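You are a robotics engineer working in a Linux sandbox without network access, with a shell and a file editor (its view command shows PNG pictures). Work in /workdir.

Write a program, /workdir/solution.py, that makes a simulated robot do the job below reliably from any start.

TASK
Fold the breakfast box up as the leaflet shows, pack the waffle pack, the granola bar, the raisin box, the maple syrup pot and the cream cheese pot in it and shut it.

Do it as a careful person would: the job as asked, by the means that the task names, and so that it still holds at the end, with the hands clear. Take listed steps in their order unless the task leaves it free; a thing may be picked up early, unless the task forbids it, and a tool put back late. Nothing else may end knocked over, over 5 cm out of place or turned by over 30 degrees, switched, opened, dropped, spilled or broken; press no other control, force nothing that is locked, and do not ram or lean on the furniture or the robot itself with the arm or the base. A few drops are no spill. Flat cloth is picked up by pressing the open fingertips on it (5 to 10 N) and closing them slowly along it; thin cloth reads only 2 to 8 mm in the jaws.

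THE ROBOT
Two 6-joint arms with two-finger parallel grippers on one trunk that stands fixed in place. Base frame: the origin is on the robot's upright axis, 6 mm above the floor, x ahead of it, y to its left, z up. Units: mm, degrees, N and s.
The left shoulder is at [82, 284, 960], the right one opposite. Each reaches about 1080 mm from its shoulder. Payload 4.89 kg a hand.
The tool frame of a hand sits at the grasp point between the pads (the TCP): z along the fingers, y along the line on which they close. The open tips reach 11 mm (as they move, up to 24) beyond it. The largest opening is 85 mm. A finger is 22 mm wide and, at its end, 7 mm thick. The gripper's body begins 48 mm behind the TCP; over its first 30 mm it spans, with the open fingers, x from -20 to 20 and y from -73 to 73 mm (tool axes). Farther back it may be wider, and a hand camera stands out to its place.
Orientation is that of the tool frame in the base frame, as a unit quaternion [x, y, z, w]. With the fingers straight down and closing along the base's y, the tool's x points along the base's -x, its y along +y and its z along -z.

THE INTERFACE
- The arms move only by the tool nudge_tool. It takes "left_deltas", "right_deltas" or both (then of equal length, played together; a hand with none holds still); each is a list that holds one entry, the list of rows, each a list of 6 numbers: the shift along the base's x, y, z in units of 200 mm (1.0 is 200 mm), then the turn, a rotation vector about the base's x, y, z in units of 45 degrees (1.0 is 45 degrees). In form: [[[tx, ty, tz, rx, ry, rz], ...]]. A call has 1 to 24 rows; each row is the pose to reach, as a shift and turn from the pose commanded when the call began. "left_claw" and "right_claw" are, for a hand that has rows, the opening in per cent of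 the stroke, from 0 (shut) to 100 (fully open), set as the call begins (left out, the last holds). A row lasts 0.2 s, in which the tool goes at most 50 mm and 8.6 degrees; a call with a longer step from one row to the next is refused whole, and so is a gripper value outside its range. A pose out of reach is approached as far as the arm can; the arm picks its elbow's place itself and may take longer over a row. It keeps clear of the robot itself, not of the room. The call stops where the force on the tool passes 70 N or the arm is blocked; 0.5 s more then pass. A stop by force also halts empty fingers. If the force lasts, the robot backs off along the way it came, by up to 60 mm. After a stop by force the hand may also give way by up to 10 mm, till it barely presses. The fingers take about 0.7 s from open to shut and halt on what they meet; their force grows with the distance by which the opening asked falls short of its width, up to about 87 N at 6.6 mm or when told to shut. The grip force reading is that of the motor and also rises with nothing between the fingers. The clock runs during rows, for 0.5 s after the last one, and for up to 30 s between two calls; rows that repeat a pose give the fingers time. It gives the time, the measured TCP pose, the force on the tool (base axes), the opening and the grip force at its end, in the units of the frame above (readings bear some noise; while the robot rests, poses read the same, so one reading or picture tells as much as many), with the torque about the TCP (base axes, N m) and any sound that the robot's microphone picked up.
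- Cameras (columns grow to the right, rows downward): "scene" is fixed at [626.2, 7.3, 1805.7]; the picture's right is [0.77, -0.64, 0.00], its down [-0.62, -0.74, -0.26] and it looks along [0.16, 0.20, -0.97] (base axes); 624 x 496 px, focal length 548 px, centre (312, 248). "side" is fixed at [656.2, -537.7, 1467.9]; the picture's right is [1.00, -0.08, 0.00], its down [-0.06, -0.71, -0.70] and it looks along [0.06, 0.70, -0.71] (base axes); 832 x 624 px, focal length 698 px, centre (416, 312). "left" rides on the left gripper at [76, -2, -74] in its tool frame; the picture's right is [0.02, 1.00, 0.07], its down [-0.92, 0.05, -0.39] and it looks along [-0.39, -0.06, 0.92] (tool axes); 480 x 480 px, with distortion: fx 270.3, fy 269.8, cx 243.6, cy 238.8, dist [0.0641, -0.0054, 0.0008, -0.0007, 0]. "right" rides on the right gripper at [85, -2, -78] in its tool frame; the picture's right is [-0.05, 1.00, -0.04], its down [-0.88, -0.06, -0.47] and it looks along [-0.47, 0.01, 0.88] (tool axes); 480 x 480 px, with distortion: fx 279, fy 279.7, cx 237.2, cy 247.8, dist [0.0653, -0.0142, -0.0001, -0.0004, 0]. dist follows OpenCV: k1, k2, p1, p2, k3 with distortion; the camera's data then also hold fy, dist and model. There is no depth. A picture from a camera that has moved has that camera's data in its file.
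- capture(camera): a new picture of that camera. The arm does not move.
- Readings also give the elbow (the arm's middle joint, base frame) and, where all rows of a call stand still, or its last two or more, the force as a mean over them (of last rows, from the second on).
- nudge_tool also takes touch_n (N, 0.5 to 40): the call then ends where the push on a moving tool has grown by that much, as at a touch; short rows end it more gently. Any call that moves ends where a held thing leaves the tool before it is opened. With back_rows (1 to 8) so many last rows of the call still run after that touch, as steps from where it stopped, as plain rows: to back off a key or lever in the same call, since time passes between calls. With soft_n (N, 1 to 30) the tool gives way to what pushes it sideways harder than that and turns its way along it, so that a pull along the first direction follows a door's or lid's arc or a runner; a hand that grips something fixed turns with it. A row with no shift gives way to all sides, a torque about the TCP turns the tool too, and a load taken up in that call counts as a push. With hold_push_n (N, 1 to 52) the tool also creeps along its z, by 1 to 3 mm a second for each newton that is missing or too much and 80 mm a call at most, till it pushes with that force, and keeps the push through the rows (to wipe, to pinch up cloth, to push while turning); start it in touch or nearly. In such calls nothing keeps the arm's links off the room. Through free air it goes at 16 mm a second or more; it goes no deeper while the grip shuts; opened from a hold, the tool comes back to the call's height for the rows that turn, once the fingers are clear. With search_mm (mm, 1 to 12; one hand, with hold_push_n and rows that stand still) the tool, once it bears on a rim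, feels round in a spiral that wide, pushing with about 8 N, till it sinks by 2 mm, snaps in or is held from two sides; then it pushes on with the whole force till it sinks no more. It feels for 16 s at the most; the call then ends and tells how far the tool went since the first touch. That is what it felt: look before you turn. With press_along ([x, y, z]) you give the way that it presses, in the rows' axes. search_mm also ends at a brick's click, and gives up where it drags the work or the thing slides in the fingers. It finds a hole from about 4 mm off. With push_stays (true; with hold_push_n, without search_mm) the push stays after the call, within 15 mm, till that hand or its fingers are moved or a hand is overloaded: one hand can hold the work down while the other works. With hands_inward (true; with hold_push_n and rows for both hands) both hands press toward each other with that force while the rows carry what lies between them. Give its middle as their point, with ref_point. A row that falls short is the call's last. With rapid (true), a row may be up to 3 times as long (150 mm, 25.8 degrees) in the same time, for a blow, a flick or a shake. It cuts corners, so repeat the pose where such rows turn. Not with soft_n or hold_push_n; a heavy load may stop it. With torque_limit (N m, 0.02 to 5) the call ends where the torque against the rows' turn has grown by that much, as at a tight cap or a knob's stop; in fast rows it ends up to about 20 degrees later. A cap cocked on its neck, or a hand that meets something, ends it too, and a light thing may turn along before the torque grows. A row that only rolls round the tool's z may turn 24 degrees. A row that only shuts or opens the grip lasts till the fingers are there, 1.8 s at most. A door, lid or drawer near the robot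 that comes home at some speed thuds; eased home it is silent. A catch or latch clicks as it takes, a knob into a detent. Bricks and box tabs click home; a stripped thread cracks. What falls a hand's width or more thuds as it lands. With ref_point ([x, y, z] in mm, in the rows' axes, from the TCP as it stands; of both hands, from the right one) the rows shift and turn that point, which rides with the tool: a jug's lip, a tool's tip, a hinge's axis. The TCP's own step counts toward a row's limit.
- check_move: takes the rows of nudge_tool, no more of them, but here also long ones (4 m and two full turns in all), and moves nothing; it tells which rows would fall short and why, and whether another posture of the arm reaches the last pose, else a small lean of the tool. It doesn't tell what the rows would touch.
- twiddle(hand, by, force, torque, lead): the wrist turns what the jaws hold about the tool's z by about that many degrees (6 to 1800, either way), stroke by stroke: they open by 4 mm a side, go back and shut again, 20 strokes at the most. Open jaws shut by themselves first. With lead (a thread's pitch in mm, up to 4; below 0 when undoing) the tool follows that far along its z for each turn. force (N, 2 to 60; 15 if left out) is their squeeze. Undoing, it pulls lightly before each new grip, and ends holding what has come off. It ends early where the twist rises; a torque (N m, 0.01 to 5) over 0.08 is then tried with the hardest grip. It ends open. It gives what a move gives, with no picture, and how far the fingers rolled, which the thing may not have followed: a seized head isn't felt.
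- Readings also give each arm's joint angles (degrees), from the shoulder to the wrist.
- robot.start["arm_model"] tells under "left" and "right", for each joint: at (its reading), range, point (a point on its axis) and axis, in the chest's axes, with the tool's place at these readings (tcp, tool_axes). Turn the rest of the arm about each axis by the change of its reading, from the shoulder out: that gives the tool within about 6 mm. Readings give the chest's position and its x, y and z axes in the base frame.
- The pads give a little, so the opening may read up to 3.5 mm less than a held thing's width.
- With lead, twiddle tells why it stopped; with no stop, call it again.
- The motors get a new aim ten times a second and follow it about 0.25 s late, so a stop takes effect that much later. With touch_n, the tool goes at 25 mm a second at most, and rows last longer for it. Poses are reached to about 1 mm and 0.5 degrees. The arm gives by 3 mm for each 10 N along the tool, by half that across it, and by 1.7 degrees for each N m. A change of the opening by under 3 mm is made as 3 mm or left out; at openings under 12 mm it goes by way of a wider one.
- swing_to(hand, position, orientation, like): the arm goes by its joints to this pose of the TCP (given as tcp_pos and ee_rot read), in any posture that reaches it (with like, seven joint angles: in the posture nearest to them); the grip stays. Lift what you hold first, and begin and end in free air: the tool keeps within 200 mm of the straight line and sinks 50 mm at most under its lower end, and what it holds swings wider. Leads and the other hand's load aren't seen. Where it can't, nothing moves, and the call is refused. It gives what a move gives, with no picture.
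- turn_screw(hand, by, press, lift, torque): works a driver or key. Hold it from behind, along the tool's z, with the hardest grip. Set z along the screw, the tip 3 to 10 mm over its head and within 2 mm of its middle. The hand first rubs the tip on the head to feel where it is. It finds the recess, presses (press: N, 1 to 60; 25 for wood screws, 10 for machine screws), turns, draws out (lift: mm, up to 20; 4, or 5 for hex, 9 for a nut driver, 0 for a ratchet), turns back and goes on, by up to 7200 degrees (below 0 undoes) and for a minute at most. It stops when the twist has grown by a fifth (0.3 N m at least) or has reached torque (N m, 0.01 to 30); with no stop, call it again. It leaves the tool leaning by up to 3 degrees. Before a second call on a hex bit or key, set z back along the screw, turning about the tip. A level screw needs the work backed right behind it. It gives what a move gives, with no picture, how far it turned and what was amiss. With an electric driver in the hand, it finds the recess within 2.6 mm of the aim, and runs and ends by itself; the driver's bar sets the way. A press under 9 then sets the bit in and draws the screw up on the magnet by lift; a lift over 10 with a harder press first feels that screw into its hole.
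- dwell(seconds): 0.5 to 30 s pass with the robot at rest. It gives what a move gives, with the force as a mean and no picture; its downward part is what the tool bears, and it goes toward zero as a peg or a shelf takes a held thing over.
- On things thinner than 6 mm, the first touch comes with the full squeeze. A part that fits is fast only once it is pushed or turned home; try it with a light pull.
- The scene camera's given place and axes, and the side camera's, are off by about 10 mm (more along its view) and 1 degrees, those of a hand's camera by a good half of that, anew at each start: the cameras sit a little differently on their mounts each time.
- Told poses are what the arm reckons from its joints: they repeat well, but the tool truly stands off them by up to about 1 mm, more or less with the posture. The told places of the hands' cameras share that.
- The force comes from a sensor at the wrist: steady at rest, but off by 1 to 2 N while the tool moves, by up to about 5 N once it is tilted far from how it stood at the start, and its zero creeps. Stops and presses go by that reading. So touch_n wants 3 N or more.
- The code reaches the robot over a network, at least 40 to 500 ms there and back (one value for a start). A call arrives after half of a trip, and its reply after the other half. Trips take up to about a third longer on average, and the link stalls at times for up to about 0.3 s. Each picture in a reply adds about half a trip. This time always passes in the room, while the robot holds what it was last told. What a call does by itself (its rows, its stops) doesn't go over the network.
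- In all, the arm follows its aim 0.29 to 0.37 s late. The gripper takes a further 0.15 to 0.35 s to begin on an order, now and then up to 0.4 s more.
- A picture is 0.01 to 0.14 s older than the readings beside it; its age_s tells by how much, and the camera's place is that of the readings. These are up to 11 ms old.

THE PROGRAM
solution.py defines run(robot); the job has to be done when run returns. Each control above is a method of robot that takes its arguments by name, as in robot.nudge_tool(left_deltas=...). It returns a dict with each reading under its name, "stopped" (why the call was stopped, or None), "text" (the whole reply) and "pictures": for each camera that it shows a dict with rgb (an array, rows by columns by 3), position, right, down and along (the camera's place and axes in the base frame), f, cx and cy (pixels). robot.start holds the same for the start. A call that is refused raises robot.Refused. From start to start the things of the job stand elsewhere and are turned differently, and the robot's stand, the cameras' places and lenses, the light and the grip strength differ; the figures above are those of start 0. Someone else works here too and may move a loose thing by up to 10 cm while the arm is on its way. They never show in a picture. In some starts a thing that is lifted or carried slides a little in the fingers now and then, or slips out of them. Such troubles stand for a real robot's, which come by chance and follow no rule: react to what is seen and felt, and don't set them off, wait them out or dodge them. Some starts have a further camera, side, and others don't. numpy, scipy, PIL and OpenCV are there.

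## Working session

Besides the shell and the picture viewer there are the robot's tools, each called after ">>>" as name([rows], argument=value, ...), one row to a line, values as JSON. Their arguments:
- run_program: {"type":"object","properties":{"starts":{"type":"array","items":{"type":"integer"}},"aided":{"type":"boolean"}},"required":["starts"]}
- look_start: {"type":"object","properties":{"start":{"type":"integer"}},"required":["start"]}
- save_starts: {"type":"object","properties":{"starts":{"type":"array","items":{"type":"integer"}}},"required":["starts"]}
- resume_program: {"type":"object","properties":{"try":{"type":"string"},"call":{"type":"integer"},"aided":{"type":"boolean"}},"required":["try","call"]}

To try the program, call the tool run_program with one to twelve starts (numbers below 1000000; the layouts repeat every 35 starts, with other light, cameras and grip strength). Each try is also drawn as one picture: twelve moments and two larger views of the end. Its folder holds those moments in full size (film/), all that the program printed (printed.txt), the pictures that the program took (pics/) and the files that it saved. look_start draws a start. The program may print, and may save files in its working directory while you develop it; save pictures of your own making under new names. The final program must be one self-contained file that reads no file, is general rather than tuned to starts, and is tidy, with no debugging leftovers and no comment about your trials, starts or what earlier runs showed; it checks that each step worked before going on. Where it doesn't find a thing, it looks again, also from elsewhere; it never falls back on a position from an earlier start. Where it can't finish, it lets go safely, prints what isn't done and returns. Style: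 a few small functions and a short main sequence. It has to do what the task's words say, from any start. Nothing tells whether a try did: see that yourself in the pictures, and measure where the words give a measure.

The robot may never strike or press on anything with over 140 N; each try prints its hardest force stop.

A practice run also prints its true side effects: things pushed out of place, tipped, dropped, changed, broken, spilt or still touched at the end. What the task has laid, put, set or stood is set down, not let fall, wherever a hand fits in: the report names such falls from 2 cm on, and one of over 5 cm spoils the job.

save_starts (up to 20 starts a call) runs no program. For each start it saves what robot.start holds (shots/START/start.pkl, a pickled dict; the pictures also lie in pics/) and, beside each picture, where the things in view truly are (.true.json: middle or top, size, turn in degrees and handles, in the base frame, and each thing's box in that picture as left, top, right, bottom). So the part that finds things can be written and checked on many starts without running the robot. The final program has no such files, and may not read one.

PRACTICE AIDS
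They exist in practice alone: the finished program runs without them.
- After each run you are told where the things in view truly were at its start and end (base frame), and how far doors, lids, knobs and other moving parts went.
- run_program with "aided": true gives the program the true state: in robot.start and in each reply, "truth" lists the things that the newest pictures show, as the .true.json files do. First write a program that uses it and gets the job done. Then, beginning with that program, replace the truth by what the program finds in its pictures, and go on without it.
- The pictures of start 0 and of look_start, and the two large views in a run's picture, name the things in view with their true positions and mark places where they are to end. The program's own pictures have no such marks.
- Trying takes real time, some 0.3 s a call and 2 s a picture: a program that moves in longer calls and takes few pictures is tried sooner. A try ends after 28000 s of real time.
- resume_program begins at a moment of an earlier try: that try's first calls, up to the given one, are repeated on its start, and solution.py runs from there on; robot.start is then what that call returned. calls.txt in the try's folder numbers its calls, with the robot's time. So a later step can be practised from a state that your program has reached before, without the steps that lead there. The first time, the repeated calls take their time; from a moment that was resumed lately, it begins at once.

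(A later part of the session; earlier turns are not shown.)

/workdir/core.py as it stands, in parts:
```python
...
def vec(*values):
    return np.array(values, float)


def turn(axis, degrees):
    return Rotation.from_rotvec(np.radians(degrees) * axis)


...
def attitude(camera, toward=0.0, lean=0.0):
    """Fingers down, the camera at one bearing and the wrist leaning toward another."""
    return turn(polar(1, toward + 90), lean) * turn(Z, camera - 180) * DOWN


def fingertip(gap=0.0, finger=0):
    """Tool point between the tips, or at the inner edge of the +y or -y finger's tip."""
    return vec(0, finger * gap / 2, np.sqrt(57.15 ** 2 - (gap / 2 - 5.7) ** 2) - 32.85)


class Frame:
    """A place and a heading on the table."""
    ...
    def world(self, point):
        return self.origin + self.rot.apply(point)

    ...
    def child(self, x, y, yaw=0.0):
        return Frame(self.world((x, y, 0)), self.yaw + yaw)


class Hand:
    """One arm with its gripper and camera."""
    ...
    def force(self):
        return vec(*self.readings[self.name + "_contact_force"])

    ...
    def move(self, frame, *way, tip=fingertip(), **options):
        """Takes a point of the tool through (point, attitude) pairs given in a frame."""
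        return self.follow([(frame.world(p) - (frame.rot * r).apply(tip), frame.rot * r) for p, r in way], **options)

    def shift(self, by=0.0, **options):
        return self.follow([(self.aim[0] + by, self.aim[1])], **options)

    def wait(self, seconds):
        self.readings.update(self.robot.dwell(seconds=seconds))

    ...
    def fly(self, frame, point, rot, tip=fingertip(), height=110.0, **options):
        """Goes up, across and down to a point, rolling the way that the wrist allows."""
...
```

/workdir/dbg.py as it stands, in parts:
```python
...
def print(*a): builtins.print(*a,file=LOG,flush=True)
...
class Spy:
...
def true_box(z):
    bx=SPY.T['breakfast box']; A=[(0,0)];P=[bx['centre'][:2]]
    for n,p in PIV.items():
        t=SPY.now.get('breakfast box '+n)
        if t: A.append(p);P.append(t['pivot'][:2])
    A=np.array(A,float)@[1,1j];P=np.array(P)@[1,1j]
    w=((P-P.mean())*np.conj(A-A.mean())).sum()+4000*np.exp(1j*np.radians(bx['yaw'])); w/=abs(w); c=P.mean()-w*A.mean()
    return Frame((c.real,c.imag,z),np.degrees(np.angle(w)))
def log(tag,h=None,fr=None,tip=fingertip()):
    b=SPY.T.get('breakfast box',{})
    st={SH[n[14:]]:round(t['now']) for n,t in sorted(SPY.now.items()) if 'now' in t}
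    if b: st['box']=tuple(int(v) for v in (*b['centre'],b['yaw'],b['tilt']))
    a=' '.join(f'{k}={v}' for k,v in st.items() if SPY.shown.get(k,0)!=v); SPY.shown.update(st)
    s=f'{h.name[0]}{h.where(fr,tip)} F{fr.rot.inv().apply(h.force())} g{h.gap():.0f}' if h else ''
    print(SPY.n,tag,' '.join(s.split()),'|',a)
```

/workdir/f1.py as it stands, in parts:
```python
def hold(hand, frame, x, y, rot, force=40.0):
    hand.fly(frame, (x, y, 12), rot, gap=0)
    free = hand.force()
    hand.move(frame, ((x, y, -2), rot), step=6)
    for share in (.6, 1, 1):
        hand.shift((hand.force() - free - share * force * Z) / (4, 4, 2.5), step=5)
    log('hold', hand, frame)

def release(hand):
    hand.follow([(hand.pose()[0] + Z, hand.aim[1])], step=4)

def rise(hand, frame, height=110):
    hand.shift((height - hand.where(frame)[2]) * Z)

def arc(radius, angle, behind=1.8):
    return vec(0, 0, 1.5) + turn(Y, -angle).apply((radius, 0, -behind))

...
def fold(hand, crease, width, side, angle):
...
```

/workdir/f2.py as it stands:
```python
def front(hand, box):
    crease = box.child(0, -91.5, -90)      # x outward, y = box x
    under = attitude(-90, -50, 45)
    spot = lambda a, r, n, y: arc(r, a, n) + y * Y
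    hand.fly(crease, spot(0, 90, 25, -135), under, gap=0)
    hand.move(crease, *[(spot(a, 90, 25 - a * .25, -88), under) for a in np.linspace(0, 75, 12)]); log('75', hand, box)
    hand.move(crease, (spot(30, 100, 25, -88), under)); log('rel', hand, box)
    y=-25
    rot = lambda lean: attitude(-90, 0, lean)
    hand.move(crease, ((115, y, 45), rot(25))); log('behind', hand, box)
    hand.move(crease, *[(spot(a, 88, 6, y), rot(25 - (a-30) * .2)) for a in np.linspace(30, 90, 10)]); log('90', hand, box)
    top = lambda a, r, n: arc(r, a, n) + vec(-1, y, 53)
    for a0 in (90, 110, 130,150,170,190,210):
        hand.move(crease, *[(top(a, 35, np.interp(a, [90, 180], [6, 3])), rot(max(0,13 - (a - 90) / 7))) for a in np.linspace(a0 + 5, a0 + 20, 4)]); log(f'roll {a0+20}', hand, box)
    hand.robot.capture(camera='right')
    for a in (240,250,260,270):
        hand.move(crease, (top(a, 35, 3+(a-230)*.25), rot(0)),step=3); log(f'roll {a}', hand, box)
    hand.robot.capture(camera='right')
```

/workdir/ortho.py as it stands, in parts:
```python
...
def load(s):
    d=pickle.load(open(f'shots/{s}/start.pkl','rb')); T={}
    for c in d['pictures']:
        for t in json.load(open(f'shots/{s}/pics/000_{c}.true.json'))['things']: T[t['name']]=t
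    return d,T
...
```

```bash
cd /workdir && cat runs/026_start0/log.txt | tail -40; ls runs/026_start0 runs/026_start0/pics; cat runs/026_start0/printed.txt | tail -20; python3 -c "
import json
t=json.load(open([f for f in __import__('glob').glob('shots/0/pics/*scene*.true.json')][0]))
for x in (t if isinstance(t,list) else t.get('things',t)): print(x)
"
```

```text
2 back r[ -0. -97.7 30.5] F[ 1.5 -0.4 -0.8] g0 | BW=37 FW=90 IW=87 lbe=87 lw=103 LS=90 RS=90 WT=92 box=(642, 110, 736, 3, 0)
   ! 3 left hand out of reach, approached as far as the arm can: row 1 (row 1: the arm would meet the robot's body; short by 37.0 mm and 0.0 degrees)
3 behind l[-152. 173.5 69.9] F[-0.6 -0.6 -1.2] g0 | flap=102
4 90 l[ -0.5 98.1 202.2] F[-0.5 0.5 0.1] g0 | lbe=90 LID=6 box=(681, 115, 757, -32, 10)
5 lid 20 R[ 1.2 -1.  -1.4] l[ -0.2 47.5 191.5] F[-0.2 1.5 0.7] g0 | LID=20 box=(720, 93, 763, -36, 18)
6 lid 40 R[ 1.1 -0.6 -1. ] l[ 0.1 4.8 165.6] F[0.7 0.5 0.2] g0 | LID=41 box=(744, 76, 769, -37, 21)
7 lid 50 R[ 0.9 -0.7 -0.9] l[ -0.3 -13.1 148.1] F[0.1 1. 0.4] g0 | BW=90 LID=53 box=(749, 74, 768, -36, 21)
8 lid 60 R[ 1.2 -0.5 -0.7] l[ -0.4 -26.1 127.2] F[0.4 0.3 0.4] g0 | LID=62 rw=102 box=(742, 76, 736, -28, 0)
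9 lid 70 R[ 1.3  0.  -0.7] l[ 0.1 -36.6 105.1] F[0.1 0.4 0.8] g0 | LID=71 box=(743, 76, 736, -28, 0)
11 lid 75 R[ 1.6 -0.2 -0.7] l[ -0.1 -39.7 93.1] F[ 0.3 -0.2 0.7] g0 | LID=76
12 lid 80 R[ 1.3 -0.2 -0.8] l[ -0.2 -41.6 80.9] F[-0. -0.2 0.6] g0 | LID=80 box=(743, 76, 736, -27, 0)
13 lid 85 R[ 1.3 -0.3 -0.9] l[ 0.1 -43.2 69.1] F[0.1 0.4 0.2] g0 | LID=85
14 lid 90 R[ 1.3 -0.3 -0.6] l[ -0.3 -43.7 57.3] F[0.8 0.2 0.7] g0 | LID=89
15 press l[ -0.3 -43.6 52.6] F[0.6 0.1 0.4] g0 | LID=91
16 press l[ -0.2 -43.6 50.2] F[-0.1 0.3 3.5] g0 | LID=92
17 w l[ -0.1 -43.6 50.2] F[0. 0.2 3.2] g0 | 
19 free l[ -0.2 -43.1 198.8] F[-0.4 -0.5 -1. ] g0 | lfe=90 LID=61
21 end  | LID=60 box=(743, 77, 736, -27, 0)
runs/026_start0:
calls.txt
film
film.png
log.txt
pics
printed.txt
solution.py

runs/026_start0/pics:
307_right.json
307_right.png
316_left.json
316_left.png
320_side.json
320_side.png
{'name': 'breakfast box', 'centre': [710.0, 246.0, 736.0], 'size': [203.0, 183.0, 3.0], 'yaw': 6.0, 'tilt': 0, 'foot_top_z': [734.0, 737.0], 'box': [203, 215, 341, 350]}
{'name': 'waffle pack', 'centre': [809.0, -193.0, 744.0], 'size': [97.0, 48.0, 19.0], 'yaw': 14.0, 'tilt': 0, 'foot_top_z': [734.0, 753.0], 'box': [440, 393, 491, 453]}
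{'name': 'breakfast box inside', 'top': [709.0, 248.0, 737.0], 'size': [176.0, 146.0], 'yaw': 6.0}
{'name': 'granola bar', 'centre': [861.0, -39.0, 743.0], 'size': [102.0, 33.0, 18.0], 'yaw': 70.0, 'tilt': 0, 'foot_top_z': [734.0, 753.0], 'box': [409, 312, 447, 368]}
{'name': 'raisin box', 'centre': [667.0, -111.0, 744.0], 'size': [48.0, 35.0, 19.0], 'yaw': 52.0, 'tilt': 0, 'foot_top_z': [734.0, 754.0], 'box': [368, 425, 389, 454]}
{'name': 'maple syrup pot', 'centre': [768.0, -60.0, 743.0], 'size': [42.0, 42.0, 18.0], 'yaw': -18.0, 'tilt': 0, 'foot_top_z': [734.0, 752.0], 'box': [389, 369, 411, 392]}
{'name': 'cream cheese pot', 'centre': [1035.0, 48.0, 743.0], 'size': [42.0, 42.0, 18.0], 'yaw': -37.0, 'tilt': 0, 'foot_top_z': [734.0, 752.0], 'box': [450, 238, 472, 259]}
{'name': 'breakfast box back wall', 'centre': [698.0, 364.0, 736.0], 'moves': 'turns', 'axis': [1.0, 0.1, 0.0], 'pivot': [701.0, 338.0, 736.0], 'now': -0.0, 'shut_open': [90.0, 0.0], 'box': [186, 199, 275, 285]}
{'name': 'breakfast box lid', 'centre': [687.0, 477.0, 736.0], 'moves': 'turns', 'axis': [1.0, 0.1, 0.0], 'pivot': [696.0, 390.0, 736.0], 'now': 0.0, 'shut_open': [90.0, 0.0], 'box': [130, 152, 256, 266]}
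{'name': 'breakfast box left back ear', 'centre': [571.0, 351.0, 736.0], 'handles': [[579.0, 375.0, 736.0]], 'moves': 'turns', 'axis': [1.0, 0.1, 0.0], 'pivot': [573.0, 322.0, 736.0], 'now': 0.0, 'shut_open': [90.0, 0.0], 'box': [169, 268, 203, 305]}
{'name': 'breakfast box left lid wing', 'centre': [570.0, 469.0, 736.0], 'handles': [[552.0, 480.0, 736.0]], 'moves': 'turns', 'axis': [-0.1, 1.0, 0.0], 'pivot': [591.0, 467.0, 736.0], 'now': 0.0, 'shut_open': [90.0, 0.0], 'box': [122, 212, 185, 268]}
{'name': 'breakfast box right back ear', 'centre': [826.0, 376.0, 736.0], 'handles': [[819.0, 398.0, 736.0]], 'moves': 'turns', 'axis': [1.0, 0.1, 0.0], 'pivot': [829.0, 347.0, 736.0], 'now': 0.0, 'shut_open': [90.0, 0.0], 'box': [257, 184, 294, 215]}
{'name': 'breakfast box right lid wing', 'centre': [804.0, 491.0, 736.0], 'handles': [[819.0, 505.0, 736.0]], 'moves': 'turns', 'axis': [0.1, -1.0, 0.0], 'pivot': [784.0, 486.0, 736.0], 'now': 0.0, 'shut_open': [90.0, 0.0], 'box': [204, 141, 257, 198]}
{'name': 'breakfast box left side', 'centre': [582.0, 234.0, 736.0], 'moves': 'turns', 'axis': [-0.1, 1.0, 0.0], 'pivot': [609.0, 237.0, 736.0], 'now': 0.0, 'shut_open': [90.0, 0.0], 'box': [185, 286, 267, 369]}
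{'name': 'breakfast box lid flap', 'centre': [677.0, 585.0, 736.0], 'handles': [[675.0, 599.0, 736.0]], 'moves': 'turns', 'axis': [1.0, 0.1, 0.0], 'pivot': [679.0, 563.0, 736.0], 'now': 0.0, 'shut_open': [90.0, 0.0], 'box': [128, 176, 157, 207]}
{'name': 'breakfast box right side', 'centre': [837.0, 259.0, 736.0], 'moves': 'turns', 'axis': [0.1, -1.0, 0.0], 'pivot': [811.0, 256.0, 736.0], 'now': 0.0, 'shut_open': [90.0, 0.0], 'box': [277, 199, 358, 274]}
```

View /workdir/start0/pics/000_side.png

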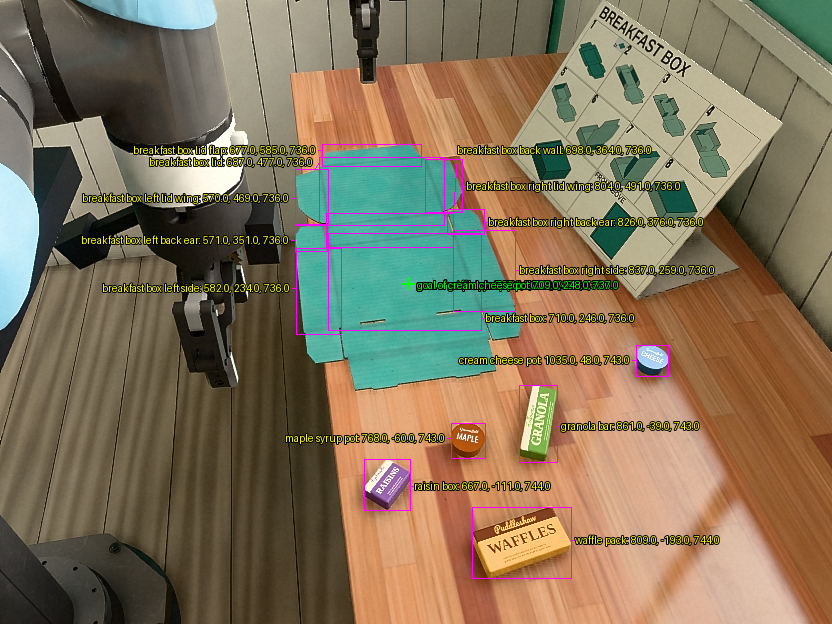

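```bash
cd /workdir && cat m.py lp lg; ls runs/026_start0/film; python3 m.py v/a.png 2 1 runs/026_start0/pics/320_side.png runs/026_start0/pics/307_right.png; ls runs/003_start0/pics
```

```text
import sys,cv2,numpy as np
# m.py out cols scale files...
out,cols,sc=sys.argv[1],int(sys.argv[2]),float(sys.argv[3])
ims=[]
for f in sys.argv[4:]:
    im=cv2.imread(f); im=cv2.resize(im,None,fx=sc,fy=sc,interpolation=cv2.INTER_CUBIC if sc>1 else cv2.INTER_AREA)
    cv2.putText(im,'/'.join(f.split('/')[-3::2]),(4,14),0,.45,(0,255,255),1); ims.append(im)
H=max(i.shape[0] for i in ims);W=max(i.shape[1] for i in ims)
ims=[cv2.copyMakeBorder(i,0,H-i.shape[0],0,W-i.shape[1],0) for i in ims]
while len(ims)%cols: ims.append(np.zeros_like(ims[0]))
cv2.imwrite(out,np.vstack([np.hstack(ims[i:i+cols]) for i in range(0,len(ims),cols)]))
#!/bin/bash
# lp n cols scale : montage of the last n pictures of the last run
cd /workdir; python3 m.py v/a.png $2 $3 $(ls $(ls -d runs/*|tail -1)/pics/*.png | tail -$1)
#!/bin/bash
cat $(ls -d /workdir/runs/*|tail -1)/log.txt
00_477s.png
01_477s.png
02_506s.png
03_506s.png
04_506s.png
05_506s.png
06_534s.png
07_534s.png
08_534s.png
09_534s.png
10_558s.png
11_558s.png
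000_left.json
000_left.png
000_right.json
000_right.png
000_scene.json
000_scene.png
000_side.json
000_side.png
002_left.json
002_left.png
004_left.json
004_left.png
007_left.json
007_left.png
009_left.json
009_left.png
013_left.json
013_left.png
015_left.json
015_left.png
017_left.json
017_left.png
```

View /workdir/v/a.png

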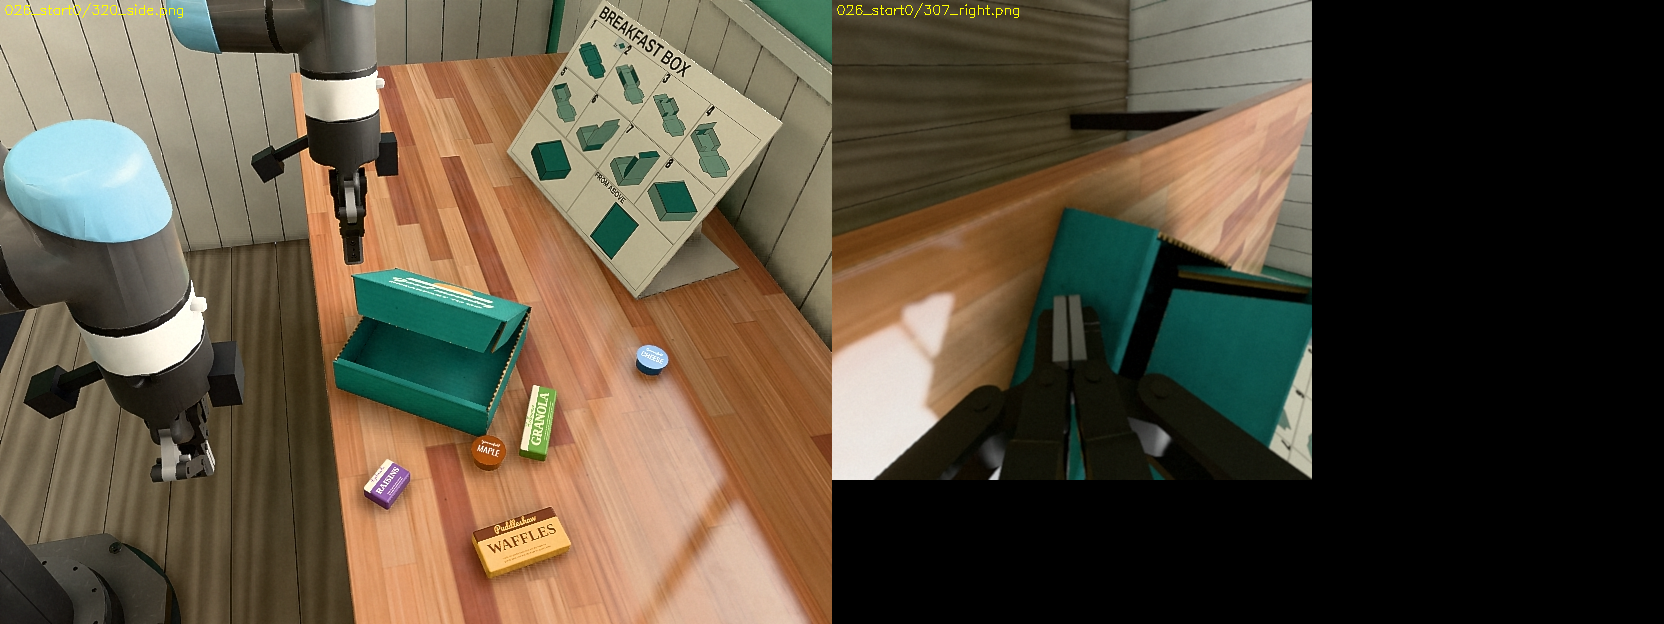

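```bash
cd /workdir && cat runs/024_start0/log.txt | cut -c1-150; tail -22 runs/024_start0/solution.py; sed -n '145,150p;205,212p' runs/024_start0/calls.txt | cut -c1-120; cat runs/025_start0/log.txt | cut -c1-150; tail -16 runs/025_start0/solution.py
```

```text
5 grip r[ -0.2 -88.3 25.2] F[-0.1 0.1 1.4] g9 | FW=90 IW=87 lbe=86 lfe=90 LS=90 rbe=86 rfe=90 RS=90 WT=94 box=(641, 247, 736, 3, 0)
6 drag r[ 0.3 -88. 25.3] F[0.5 0.8 0.3] g9 | box=(640, 110, 736, 3, 0)
8 free r[ -0. -88.1 110.5] F[0.5 0.4 0.5] g40 | WT=92
13 hold r[ -0.2 195.1 4.6] F[-0.2 -1.7 36.7] g0 | 
15 down l[51.9 -0.2 0.2] F[-0.2 -0.3 2.8] g85 | 
19 push l[44.7 -0. 0.6] F[10.7 -0. -0.7] g85 | rw=1
21 arc l[43.5 0. 9. ] F[11.4 -0.1 -2.8] g85 | rw=12
24 arc l[38.2 0.1 22.1] F[12.4 -0. 0. ] g86 | rw=30 box=(641, 110, 736, 3, 0)
26 off l[54.7 -0.6 30.5] F[ 0.3 -0. -0.7] g85 | rw=12
29 dwell l[-33.8 -0.4 7.6] F[1.9 1.4 3.1] g85 | rw=170
31 dwell l[-33.9 -0.3 7.5] F[1.8 1.5 3. ] g85 | rw=171
33 dwell l[-34. -0.3 7.4] F[1.7 1.3 2.9] g85 | 
35 dwell l[-34. -0.3 7.4] F[1.7 1.1 3. ] g85 | 
36 rel l[16. -0.2 73.3] F[ 0.1 -0.4 -0.1] g85 | rw=103
38 down l[53.6 0.1 -1. ] F[-0.4 0. -0.2] g85 | 
43 push l[44.4 -0.1 -0.8] F[ 9.9 -1.3 0.3] g85 | 
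45 arc l[43.5 0.2 6.9] F[13.5 -1.6 -2.1] g86 | lw=10
48 arc l[39.4 -0. 19.3] F[12.8 -3.9 -0.1] g86 | lw=26
50 off l[56.7 0.2 30.3] F[-0.4 0.2 -0.3] g85 | lw=11
53 dwell l[-33.4 0.5 7.4] F[1.4 1. 3.1] g85 | lw=171
55 dwell l[-33.5 0.4 7.4] F[1.2 0.8 3. ] g85 | 
57 dwell l[-33.5 0.4 7.3] F[1.3 1. 2.8] g85 | 
59 dwell l[-33.5 0.4 7.4] F[0.9 0.7 2.9] g85 | 
60 rel l[17.6 0.6 72.9] F[-0.4 0.3 -0.8] g85 | lw=103
62 down l[51.4 1. 0.1] F[-0.8 0.2 2.2] g85 | 
66 push l[44.1 0.1 0.1] F[11.3 0.9 1.2] g85 | 
68 arc l[43.1 0.2 8.8] F[ 9.4 -0.7 -1.7] g85 | flap=11
71 arc l[38.5 0.3 21.1] F[11.6 -0.6 1. ] g85 | flap=28
73 off l[53.3 0.7 30.4] F[-0. -0.3 -0.7] g85 | flap=12
76 dwell l[-29.1 -1. 3.6] F[16.7 -1.2 8.5] g85 | flap=172
78 dwell l[-29.1 -1. 3.6] F[16.3 -1.4 8.3] g85 | 
80 dwell l[-29. -1.1 5.2] F[17.1 -0.8 0.9] g85 | flap=171
82 dwell l[-29. -0.8 6.6] F[16.3 -2.7 0.2] g85 | flap=168
83 rel l[15.7 0.5 72.1] F[-0.3 0. -0.6] g85 | flap=102
    hand.move(crease, (spot(30, 100, 25, -88), under)); log('rel', hand, box)
    y=-25
    rot = lambda lean: attitude(-90, 0, lean)
    hand.move(crease, ((115, y, 45), rot(25))); log('behind', hand, box)
    hand.move(crease, *[(spot(a, 88, 6, y), rot(25 - (a-30) * .2)) for a in np.linspace(30, 90, 10)]); log('90', hand, box)
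    top = lambda a, r, n: arc(r, a, n) + vec(-1, y, 53)
    for a0 in (90, 110, 130,150,170,190,210):
        hand.move(crease, *[(top(a, 35, np.interp(a, [90, 180], [6, 3])), rot(max(0,13 - (a - 90) / 7))) for a in np.linspace(a0 + 5, a0 + 20, 4)]); log(f'roll {a0+20}', hand, box)
    hand.robot.capture(camera='right')
    for a in (240,250,260,270):
        hand.move(crease, (top(a, 35, 3+(a-230)*.25), rot(0)),step=3); log(f'roll {a}', hand, box)
    hand.robot.capture(camera='right')
def run(robot):
    robot=Spy(robot); rd=dict(robot.start); L,R=Hand(robot,'left',rd),Hand(robot,'right',rd)
    z=734.1; R.wait(.5); box=true_box(z); park(L,box)
    drag(R,box,Frame((640,110,z),3),0,-88,180); box=true_box(z)
    hold(R,box,0,195,attitude(180,-110,25))
    fold(L,box.child(97,255,0),45.5,1,170); box=true_box(z)
    fold(L,box.child(-97,255,180),45.5,-1,170); box=true_box(z)
    fold(L,box.child(0,317.8,90),44.4,1,170)
    release(R); park(R,box); rise(L,box,200)
    robot.capture(camera='side')
145 315.9 s nudge_tool
146 317.4 s nudge_tool
147 321.1 s dwell
148 322.3 s nudge_tool
149 323.5 s dwell
150 325.9 s nudge_tool
205 424.1 s dwell
206 425.1 s nudge_tool
207 427.8 s dwell
208 429.8 s nudge_tool
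209 433.8 s nudge_tool
210 434.8 s nudge_tool
211 436.3 s nudge_tool
212 437.3 s nudge_tool
6 hold r[-0.9 9.9 3.6] F[-1.5 -0.5 38.3] g0 | FW=90 IW=87 lbe=86 lfe=90 LS=90 rbe=86 RS=90 WT=92 box=(641, 110, 736, 3, 0)
8 75 l[-86.6 120.9 88.6] F[ 0.5 1.4 -1. ] g0 | BW=75 lbe=89 lw=103 LID=7 box=(642, 110, 736, 3, 0)
9 rel l[-87. 190. 32.5] F[-0. -0.7 -0.6] g0 | BW=30 lbe=87 LID=0
10 90 l[-71. 97.3 94.2] F[-1.3 1.1 -1.1] g0 | BW=89 lbe=90 LID=6
11 w l[-71. 97.3 94.2] F[-1.3 0.6 -0.4] g0 | 
12 rel l[-150.5 174.8 64.1] F[ 0.1 -0.5 -0.4] g0 | BW=37 lbe=87
14 back r[ -0.5 -100.8 29.7] F[ 1.3 -0.1 -0.4] g0 | LID=0
   ! 16 left hand out of reach, approached as far as the arm can: row 1 (row 1: the arm would meet the robot's body; short by 28.0 mm and 0.0 degrees)
16 90 l[-150.1 176. 65.7] F[-0.4 -0.3 -0.9] g0 | 
17 mid l[ -0.3 98. 200.2] F[-0.8 -0.3 -0.7] g0 | flap=102 box=(642, 110, 736, 2, 0)
18 lid 20 l[ -0.3 46.9 192.6] F[ 0. 0.1 -0.3] g0 | rw=103
   R [ 1.2  0.  -0.4]
19 lid 40 l[ -0.4 1.3 167.9] F[ 0.2 -0.1 -0.1] g0 | rbe=87
   R [ 1.2  0.2 -0.6]
20 lid 50 l[ -0.5 -17.2 150.5] F[ 0.1 0.1 -0.3] g0 | 
   R [ 1.4  0.2 -0.5]
21 lid 60 l[ -0.5 -32.2 129.2] F[ 0.3 0.3 -0.3] g0 | 
   R [ 1.3  0.3 -0.6]
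22 lid 70 l[ -0.2 -43.5 106.5] F[ 0.3 0.3 -0.5] g0 | 
   R [ 1.   0.2 -0.6]
24 lid 75 l[ -0.5 -47.9 94. ] F[ 0.9 0.5 -0.2] g0 | 
   R [ 1.2  0.2 -0.3]
25 lid 80 l[ -0.7 -51. 81.9] F[ 0.8 -0. -0.5] g0 | 
   R [ 0.9  0.2 -0.4]
26 lid 85 l[ -0.9 -52.6 68.4] F[ 0.5 0.1 -0.6] g0 | 
   R [ 1.2  0.  -0.5]
27 lid 90 l[ 0.5 -53. 59.9] F[-0.5 4. 9.6] g0 | 
   R [ 2.7 -4.4 -9.6]
28 press l[ 0.4 -53.6 57.4] F[-0.7 5.8 11.5] g0 | 
29 press l[ 0.9 -53.4 54.3] F[-1.2 7.5 14.5] g0 | 
30 w l[ 0.9 -53.4 54.2] F[-1.2 7.4 14.5] g0 | 
31 free l[ -0.6 -53.5 193.7] F[ 0.4 -0. -1. ] g0 | 
33 end  | 
    release(R); 
    R.fly(box,(0,-100,30),attitude(180,-90,35)); log('back',R,box)
    robot.capture(camera='side')
    # shut
    hand.move(crease, (spot(50,190,25,150),under),(spot(50,190,25,80),under),*[(spot(a, 190, np.interp(a,[50,70],[25,9]), 80), under) for a in np.linspace(55, 90, 6)]); log('90', hand, box)
    lid = lambda a, r, n: arc(r, 90+a, n) + 53.1*Z
    hand.move(crease,(lid(0,145,6),rot(40))); log('mid',hand,box)
    for a0 in (0,20,40,50,60,70,75,80,85):
        a1=a0+(20 if a0<40 else 10 if a0<70 else 5)
        hand.move(crease,*[(lid(a,145,np.interp(a,[0,90],[6,1.5])),rot(40-a*.44)) for a in np.linspace(a0,a1,5)[1:]]); log(f'lid {a1}',hand,box); print('   R',box.rot.inv().apply(R.force()))
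        if a1==70: robot.capture(camera='side')
    for zz in (52,48):
        hand.move(crease,((-145,0,zz),rot(0)),step=2); log('press',hand,box)
    hand.wait(8); log('w',hand,box)
    rise(hand,box,200); log('free',hand,box); park(R,box); hand.wait(5); log('end')
    robot.capture(camera='side')
```

```bash
cd /workdir && cat > g3.py <<'EOF'
def run(robot):
    robot=Spy(robot); rd=dict(robot.start); L,R=Hand(robot,'left',rd),Hand(robot,'right',rd)
    z=734.1; R.wait(.5); box=true_box(z); hand=L
    fold(L,box.child(0,317.8,90),44.4,1,120)
    rise(L,box,150); release(R); 
    hold(R,box,0,0,attitude(180,-100,25),30); box=true_box(z)
    crease = box.child(0, 91.5, 90)
    spot = lambda a, r, n, y: arc(r, a, n) + y * Y
    under=attitude(90,50,45)
    hand.fly(crease, spot(0, 90, 25, 135), under, gap=0)
    hand.move(crease, *[(spot(a, 90, 25 - a * .25, 88), under) for a in np.linspace(0, 75, 12)]); log('75', hand, box)
    hand.move(crease, (spot(30, 100, 25, 88), under)); log('rel', hand, box)
    rot = lambda lean: attitude(90, 0, lean)
    hand.move(crease,(spot(28,200,25,80),under),(spot(25,215,25,0),rot(55))); log('behind',hand,box)
    hand.move(crease,*[(arc(205,a,np.interp(a,[25,70],[25,6])),rot(55-(a-20)/7)) for a in np.linspace(25, 90, 12)]); log('90', hand, box)
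    release(R)
    top=Frame(box.world((0,0,53)),box.yaw)
    hold(R,top,0,-84,attitude(180,-90,50),20)
    lid = lambda a, r, n: arc(r, 90+a, n) + 53.1*Z
    for a0 in (0,20,40,50):
        a1=a0+(20 if a0<40 else 10)
        hand.move(crease,*[(lid(a,145-a/9,np.interp(a,[0,90],[6,2])),rot(45-a*.3)) for a in np.linspace(a0,a1,5)[1:]]); log(f'lid {a1}',hand,box)
    release(R); R.move(box,((0,-140,70),attitude(180,-90,50))); log('R away',R,box)
    hand.move(crease,(lid(75,137,2),rot(25))); hand.wait(7); log('75',hand,box)
    hand.move(crease,(lid(35,137,2),rot(30))); hand.wait(2); log('rel',hand,box)
    hand.move(crease,((40,0,150),rot(30)),((40,0,40),rot(30))); log('beh',hand,box)
    robot.capture(camera='side')
    hand.move(crease,((7,0,40),rot(30)),step=8); log('backing',hand,box)
    tip=fingertip(85,-1); v=attitude(180)
    def cradle(a,y): return (0,y,56.1+(91.5-y-85)*np.tan(np.radians(90-a))),v
    R.fly(box,(0,-110,190),v,tip=tip,gap=85,height=190); log('over',R,box,tip)
    for a,y in ((50,-105),(60,-105),(70,-105),(71,-90),(72,-79),(75,-79),(78,-80),(82,-84),(86,-90),(89,-110),(91,-110),(92,-110)):
        R.move(box,cradle(a,y),tip=tip,step=6); log(f'cr {a} L{box.rot.inv().apply(L.force())}',R,box,tip)
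        if a==72: robot.capture(camera='side')
    R.wait(7); rise(R,box,150); log('free',R,box); R.wait(3); log('w',R,box)
    hand.move(crease,((40,0,40),rot(30)),step=8); log('unback',hand,box); R.wait(5); log('w',R,box)
    robot.capture(camera='side')
EOF
cat core.py dbg.py f1.py f2.py g3.py > solution.py
```

```text
(no output)
```

>>> resume_program(try="024_start0", call=208, aided=true)

```text
start 0: the program ran to its end; ended at 576 s after 75 calls; force stops 0; side effects: none; picture: runs/027_start0/film.png
truly, at the start (base frame, mm): breakfast box middle [710.0, 246.0, 736.0], turned 6.0 degrees; waffle pack middle [809.0, -193.0, 744.0], turned 14.0 degrees; breakfast box inside top [709.0, 248.0, 737.0], turned 6.0 degrees; granola bar middle [861.0, -39.0, 743.0], turned 70.0 degrees; raisin box middle [667.0, -111.0, 744.0], turned 52.0 degrees; maple syrup pot middle [768.0, -60.0, 743.0], turned -18.0 degrees; cream cheese pot middle [1035.0, 48.0, 743.0], turned -37.0 degrees; breakfast box back wall middle [698.0, 364.0, 736.0], turned to -0.0 degrees (shut 90.0, open 0.0); breakfast box lid middle [687.0, 477.0, 736.0], turned to 0.0 degrees (shut 90.0, open 0.0); breakfast box left back ear middle [571.0, 351.0, 736.0], turned to 0.0 degrees (shut 90.0, open 0.0); breakfast box left lid wing middle [570.0, 469.0, 736.0], turned to 0.0 degrees (shut 90.0, open 0.0); breakfast box right back ear middle [826.0, 376.0, 736.0], turned to 0.0 degrees (shut 90.0, open 0.0); breakfast box right lid wing middle [804.0, 491.0, 736.0], turned to 0.0 degrees (shut 90.0, open 0.0); breakfast box left side middle [582.0, 234.0, 736.0], turned to 0.0 degrees (shut 90.0, open 0.0); breakfast box lid flap middle [677.0, 585.0, 736.0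], turned to 0.0 degrees (shut 90.0, open 0.0); breakfast box right side middle [837.0, 259.0, 736.0], turned to 0.0 degrees (shut 90.0, open 0.0)
truly, at the end (base frame, mm): breakfast box middle [662.0, -46.0, 736.0], turned 6.0 degrees; waffle pack middle [809.0, -193.0, 744.0], turned 14.0 degrees; breakfast box inside top [662.0, -45.0, 737.0], turned 6.0 degrees; granola bar middle [861.0, -39.0, 743.0], turned 70.0 degrees; raisin box middle [671.0, -164.0, 744.0], turned 26.0 degrees; maple syrup pot middle [792.0, -105.0, 743.0], turned 37.0 degrees; cream cheese pot middle [1035.0, 48.0, 743.0], turned -37.0 degrees; breakfast box lid middle [643.0, 145.0, 831.0], turned to 16.9 degrees (shut 90.0, open 0.0); breakfast box left lid wing middle [553.0, 123.0, 846.0], turned to 102.7 degrees (shut 90.0, open 0.0); breakfast box lid flap middle [639.0, 190.0, 916.0], turned to 68.6 degrees (shut 90.0, open 0.0); breakfast box right lid wing middle [737.0, 141.0, 846.0], turned to 102.5 degrees (shut 90.0, open 0.0); breakfast box left back ear middle [581.0, 36.0, 762.0], turned to 87.0 degrees (shut 90.0, open 0.0); breakfast box back wall middle [651.0, 67.0, 750.0], turned to 32.9 degrees (shut 90.0, open 0.0); breakfast box right back ear middle [725.0, 50.0, 762.0], turned to 86.9 degrees (shut 90.0, open 0.0); breakfast box left side middle [561.0, -56.0, 762.0], turned to 90.0 degrees (shut 90.0, open 0.0); breakfast box right side middle [763.0, -36.0, 762.0], turned to 89.9 degrees (shut 90.0, open 0.0)
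truly, parts that move: breakfast box back wall turns from 90 (shut) to 0 (open) degrees: -0 at the start, -0.1 to 83.5 on the way, 32.9 at the end; breakfast box lid turns from 90 (shut) to 0 (open) degrees: 0 at the start, -0.5 to 33.7 on the way, 16.9 at the end; breakfast box left back ear turns from 90 (shut) to 0 (open) degrees: 0 at the start, 0 to 88.7 on the way, 87 at the end; breakfast box left lid wing turns from 90 (shut) to 0 (open) degrees: 0 at the start, -0.4 to 171.2 on the way, 102.7 at the end; breakfast box right back ear turns from 90 (shut) to 0 (open) degrees: 0 at the start, 0 to 86.9 on the way, 86.9 at the end; breakfast box right lid wing turns from 90 (shut) to 0 (open) degrees: 0 at the start, 0 to 171 on the way, 102.5 at the end; breakfast box left side turns from 90 (shut) to 0 (open) degrees: 0 at the start, 0 to 90 on the way, 90 at the end; breakfast box lid flap turns from 90 (shut) to 0 (open) degrees: 0 at the start, 0 to 120.9 on the way, 68.6 at the end
```

```bash
cd /workdir && ./lg | cut -c1-170; ./lp 3 3 0.7
```

```text
3 down l[51.4 -0.6 0.2] F[-0.5 -1. 2.9] g85 | lbe=86 lw=103 LS=90 rbe=86 rw=103 RS=90 box=(641, 110, 736, 3, 0)
7 push l[43.9 -0.8 -0.1] F[11.4 -2.8 0. ] g85 | 
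9 arc l[42.9 -0.6 8.7] F[12.5 -1.2 -0.9] g85 | flap=11
12 arc l[38.6 -0.8 21. ] F[10.7 -0.8 0.1] g85 | flap=28
14 off l[53.9 -0.4 30. ] F[-0.7 -0.4 -0.5] g85 | flap=11
17 dwell l[-17.6 -0.7 32. ] F[ 2.1 -0.6 2.7] g85 | flap=121
19 dwell l[-17.7 -0.7 31.8] F[ 1.9 -0.8 3. ] g85 | 
21 dwell l[-17.7 -0.7 31.8] F[ 1.9 -0.6 2.9] g85 | 
23 dwell l[-17.7 -0.7 31.8] F[ 1.8 -0.9 2.8] g85 | 
24 rel l[16.1 -0.1 71.9] F[-0.2 0.1 -0.8] g85 | flap=71
31 hold r[-1.5 -1.7 3.7] F[-5.1 -0.5 60.4] g0 | FW=90 IW=85 lfe=90 WT=95 box=(641, 109, 736, 3, 0)
   ! 32 left hand out of reach, approached as far as the arm can: row 11 (row 11: the arm would meet the robot's body; short by 6.0 mm and 0.0 degrees)
33 75 l[-88.4 121.4 86.9] F[ 0.1 1.3 -1.1] g0 | lbe=89 LID=7
34 rel l[-87.2 191. 29. ] F[-0.4 -0.6 -0.6] g0 | lbe=87 LID=0
35 behind l[ 0.8 296.5 68.6] F[-0.7 0.3 -0.4] g0 | IW=84 flap=69 box=(650, 109, 736, -3, 0)
36 90 l[ 1.1 98. 205.5] F[-0.4 0.6 0. ] g0 | BW=84 FW=89 LID=9 box=(649, 109, 736, -3, 0)
42 hold r[ -0.1 -84.7 -10.5] F[ 1.3 1.7 25.9] g0 | BW=58 FW=90 LID=4 box=(654, 10, 739, 1, 2)
43 lid 20 l[ 0.9 47.9 189.7] F[-0.6 0.8 -0.7] g0 | BW=52 LID=28 box=(654, 9, 739, 1, 2)
44 lid 40 l[ 0.5 4.6 164.8] F[-0.1 0.5 0.1] g0 | BW=66 LID=29 box=(654, 9, 738, 1, 1)
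45 lid 50 l[ 0.6 -12.1 146.7] F[-0. 0.9 0.5] g0 | BW=72 LID=31 box=(654, 9, 737, 1, 1)
46 lid 60 l[ 1.1 -26. 126.3] F[-0.1 0.6 0.7] g0 | BW=80 LID=34
48 R away r[ -0.7 -139.8 67.6] F[ 1.7 -0.4 -1. ] g0 | LID=28 rw=102 box=(662, -46, 736, 5, 0)
50 75 l[ 0.9 -39.9 91. ] F[-0.1 0.4 -0.3] g0 | BW=66 lbe=88 LID=30 box=(662, -46, 736, 6, 0)
52 rel l[ 1.1 14.9 167.1] F[ 0.1 -0.1 -0.7] g0 | lbe=87 LID=24
53 beh l[ 0.7 131.7 38.7] F[-0.2 0.3 0. ] g0 | BW=33 LID=17
55 backing l[ 1.4 99. 39.2] F[-0.2 0.1 -0.6] g0 | 
56 over r[ -0.8 -109.5 186.9] F[0.3 0.2 0.3] g85 | rbe=87
57 cr 50 L[ 0.   0.  -0.4] r[ 0.2 -105.3 149.2] F[0.4 0.3 0.4] g85 | 
58 cr 60 L[-0.2  0.2 -0.5] r[ 0.2 -105.4 120. ] F[-0.1 0.6 0.3] g85 | 
59 cr 70 L[-0.2  0.3 -0.5] r[ -0. -105.4 96.4] F[0. 0.8 0.5] g85 | 
60 cr 71 L[-0.1  0.1 -0.7] r[ 0.1 -90. 89.2] F[0.2 0.1 0.8] g85 | 
61 cr 72 L[-0.1  0.2 -0.4] r[ 0.1 -78.7 83.7] F[-0.2 -0.2 0.2] g85 | 
63 cr 75 L[-0.4  0.1 -0.7] r[ 0. -79.2 78.9] F[0.2 0.1 0.3] g85 | 
64 cr 78 L[-0.1  0.  -0.4] r[ 0.1 -80.1 74.2] F[0.2 0.1 0.6] g85 | 
65 cr 82 L[-0.1  0.  -0.5] r[ -0.2 -84.1 69.1] F[0.2 1. 0.4] g85 | 
66 cr 86 L[-0.1 -0.4 -0.6] r[ 0.1 -89.9 62.9] F[-0.1 0.4 1. ] g85 | 
67 cr 89 L[-0.2  0.1 -0.6] r[ 0.2 -110. 58.5] F[0.4 0.2 0.3] g85 | 
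68 cr 91 L[-0.2 -0.1 -0.4] r[ 0.3 -110.1 54.1] F[0.4 0.2 0.7] g85 | 
69 cr 92 L[-0.1  0.1 -0.4] r[ 0.2 -110. 52. ] F[0.3 0.2 0.5] g85 | 
71 free r[ 0.2 -67.7 150.1] F[0.1 0.7 0.4] g85 | 
72 w r[ 0.2 -67.7 149.7] F[0. 0.5 0.1] g85 | 
73 unback l[ 1.1 131.8 38.8] F[-0.3 -0.5 -0.5] g0 | 
74 w r[ 0.2 -67.6 149.7] F[0.1 0.6 0.3] g85 | 
```

View /workdir/v/a.png

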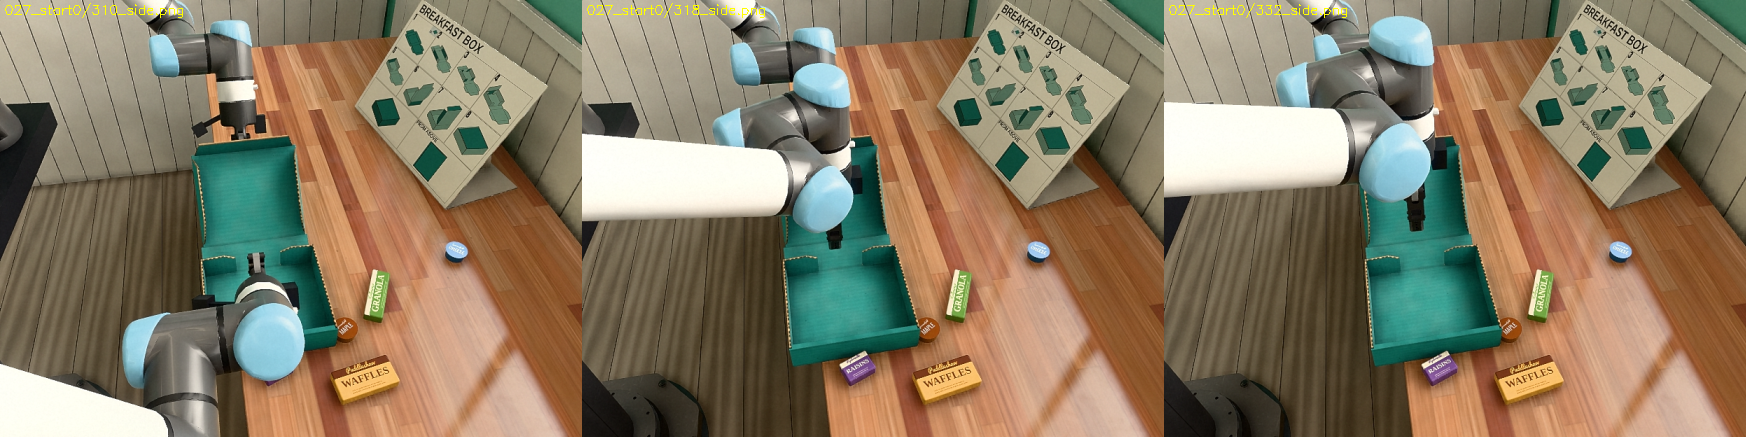

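```bash
cd /workdir && python3 - <<'EOF'
s=open('g3.py').read()
a=s.index("    fold(L,box.child(0,317.8"); b=s.index("    lid = lambda")
s=s[:a]+'''    crease = box.child(0, 91.5, 90)
    release(R); rise(R,box)
    top=Frame(box.world((0,0,53)),box.yaw)
    hold(R,top,0,-84,attitude(180,-90,50),20); box=true_box(z); crease = box.child(0, 91.5, 90)
    grip=lambda a: (arc(160,a,-24)+vec(0,92,0), turn(Y,-a)*attitude(180,0,55))
    hand.fly(crease,*grip(0),gap=40); hand.shift(gap=0); hand.wait(.5); log('grip',hand,box)
    for a in (10,20,40,65):
        hand.move(crease,*[grip(b) for b in np.linspace(a-10,a,4)]); log(f'bw {a}',hand,box)
    hand.wait(5); robot.capture(camera='side')
    hand.move(crease,*[grip(b) for b in np.linspace(65,25,8)]); hand.shift(gap=40); rise(hand,box,200); log('rel',hand,box)
    rot = lambda lean: attitude(90, 0, lean)
    hand.fly(crease,(280,0,35),rot(55),gap=0,height=200); hand.move(crease,((205,0,35),rot(55))); log('behind',hand,box)
    hand.move(crease,*[(arc(205,a,np.interp(a,[25,70],[15,6])),rot(55-(a-20)/7)) for a in np.linspace(20, 90, 12)]); log('90', hand, box)
'''+s[b:]
open('g3.py','w').write(s)
EOF
cat core.py dbg.py f1.py f2.py g3.py > solution.py
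```

```text
(no output)
```

>>> resume_program(try="027_start0", call=233, aided=true)

```text
start 0: the program ran to its end; ended at 589 s after 56 calls; force stops 0; side effects: none; picture: runs/028_start0/film.png
truly, at the start (base frame, mm): breakfast box middle [710.0, 246.0, 736.0], turned 6.0 degrees; waffle pack middle [809.0, -193.0, 744.0], turned 14.0 degrees; breakfast box inside top [709.0, 248.0, 737.0], turned 6.0 degrees; granola bar middle [861.0, -39.0, 743.0], turned 70.0 degrees; raisin box middle [667.0, -111.0, 744.0], turned 52.0 degrees; maple syrup pot middle [768.0, -60.0, 743.0], turned -18.0 degrees; cream cheese pot middle [1035.0, 48.0, 743.0], turned -37.0 degrees; breakfast box back wall middle [698.0, 364.0, 736.0], turned to -0.0 degrees (shut 90.0, open 0.0); breakfast box lid middle [687.0, 477.0, 736.0], turned to 0.0 degrees (shut 90.0, open 0.0); breakfast box left back ear middle [571.0, 351.0, 736.0], turned to 0.0 degrees (shut 90.0, open 0.0); breakfast box left lid wing middle [570.0, 469.0, 736.0], turned to 0.0 degrees (shut 90.0, open 0.0); breakfast box right back ear middle [826.0, 376.0, 736.0], turned to 0.0 degrees (shut 90.0, open 0.0); breakfast box right lid wing middle [804.0, 491.0, 736.0], turned to 0.0 degrees (shut 90.0, open 0.0); breakfast box left side middle [582.0, 234.0, 736.0], turned to 0.0 degrees (shut 90.0, open 0.0); breakfast box lid flap middle [677.0, 585.0, 736.0], turned to 0.0 degrees (shut 90.0, open 0.0); breakfast box right side middle [837.0, 259.0, 736.0], turned to 0.0 degrees (shut 90.0, open 0.0)
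truly, at the end (base frame, mm): breakfast box middle [643.0, 76.0, 736.0], turned 4.0 degrees; waffle pack middle [809.0, -193.0, 744.0], turned 14.0 degrees; breakfast box inside top [643.0, 77.0, 737.0], turned 4.0 degrees; granola bar middle [861.0, -39.0, 743.0], turned 70.0 degrees; raisin box middle [667.0, -111.0, 744.0], turned 52.0 degrees; maple syrup pot middle [768.0, -60.0, 743.0], turned -18.0 degrees; cream cheese pot middle [1035.0, 48.0, 743.0], turned -37.0 degrees; breakfast box back wall middle [635.0, 184.0, 756.0], turned to 49.6 degrees (shut 90.0, open 0.0); breakfast box lid middle [634.0, 200.0, 863.0], turned to 41.3 degrees (shut 90.0, open 0.0); breakfast box right back ear middle [709.0, 170.0, 762.0], turned to 87.1 degrees (shut 90.0, open 0.0); breakfast box left back ear middle [564.0, 160.0, 762.0], turned to 87.1 degrees (shut 90.0, open 0.0); breakfast box wall top middle [649.0, -13.0, 789.0], turned to 92.5 degrees (shut 90.0, open 0.0); breakfast box right lid wing middle [728.0, 186.0, 866.0], turned to 102.5 degrees (shut 90.0, open 0.0); breakfast box left lid wing middle [539.0, 173.0, 866.0], turned to 90.4 degrees (shut 90.0, open 0.0); breakfast box lid flap middle [636.0, 178.0, 956.0], turned to 71.3 degrees (shut 90.0, open 0.0); breakfast box inner wall middle [648.0, -9.0, 762.0], turned to 86.7 degrees (shut 90.0, open 0.0)
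truly, parts that move: breakfast box back wall turns from 90 (shut) to 0 (open) degrees: -0 at the start, -0.1 to 90.5 on the way, 49.6 at the end; breakfast box lid turns from 90 (shut) to 0 (open) degrees: 0 at the start, -0.7 to 72.9 on the way, 41.3 at the end; breakfast box left back ear turns from 90 (shut) to 0 (open) degrees: 0 at the start, 0 to 88 on the way, 87.1 at the end; breakfast box left lid wing turns from 90 (shut) to 0 (open) degrees: 0 at the start, 0 to 103 on the way, 90.4 at the end; breakfast box right back ear turns from 90 (shut) to 0 (open) degrees: 0 at the start, 0 to 88.5 on the way, 87.1 at the end; breakfast box right lid wing turns from 90 (shut) to 0 (open) degrees: 0 at the start, 0 to 102.8 on the way, 102.5 at the end; breakfast box left side turns from 90 (shut) to 0 (open) degrees: 0 at the start, 0 to 90 on the way, 90 at the end; breakfast box lid flap turns from 90 (shut) to 0 (open) degrees: 0 at the start, 0 to 120.9 on the way, 71.3 at the end
```

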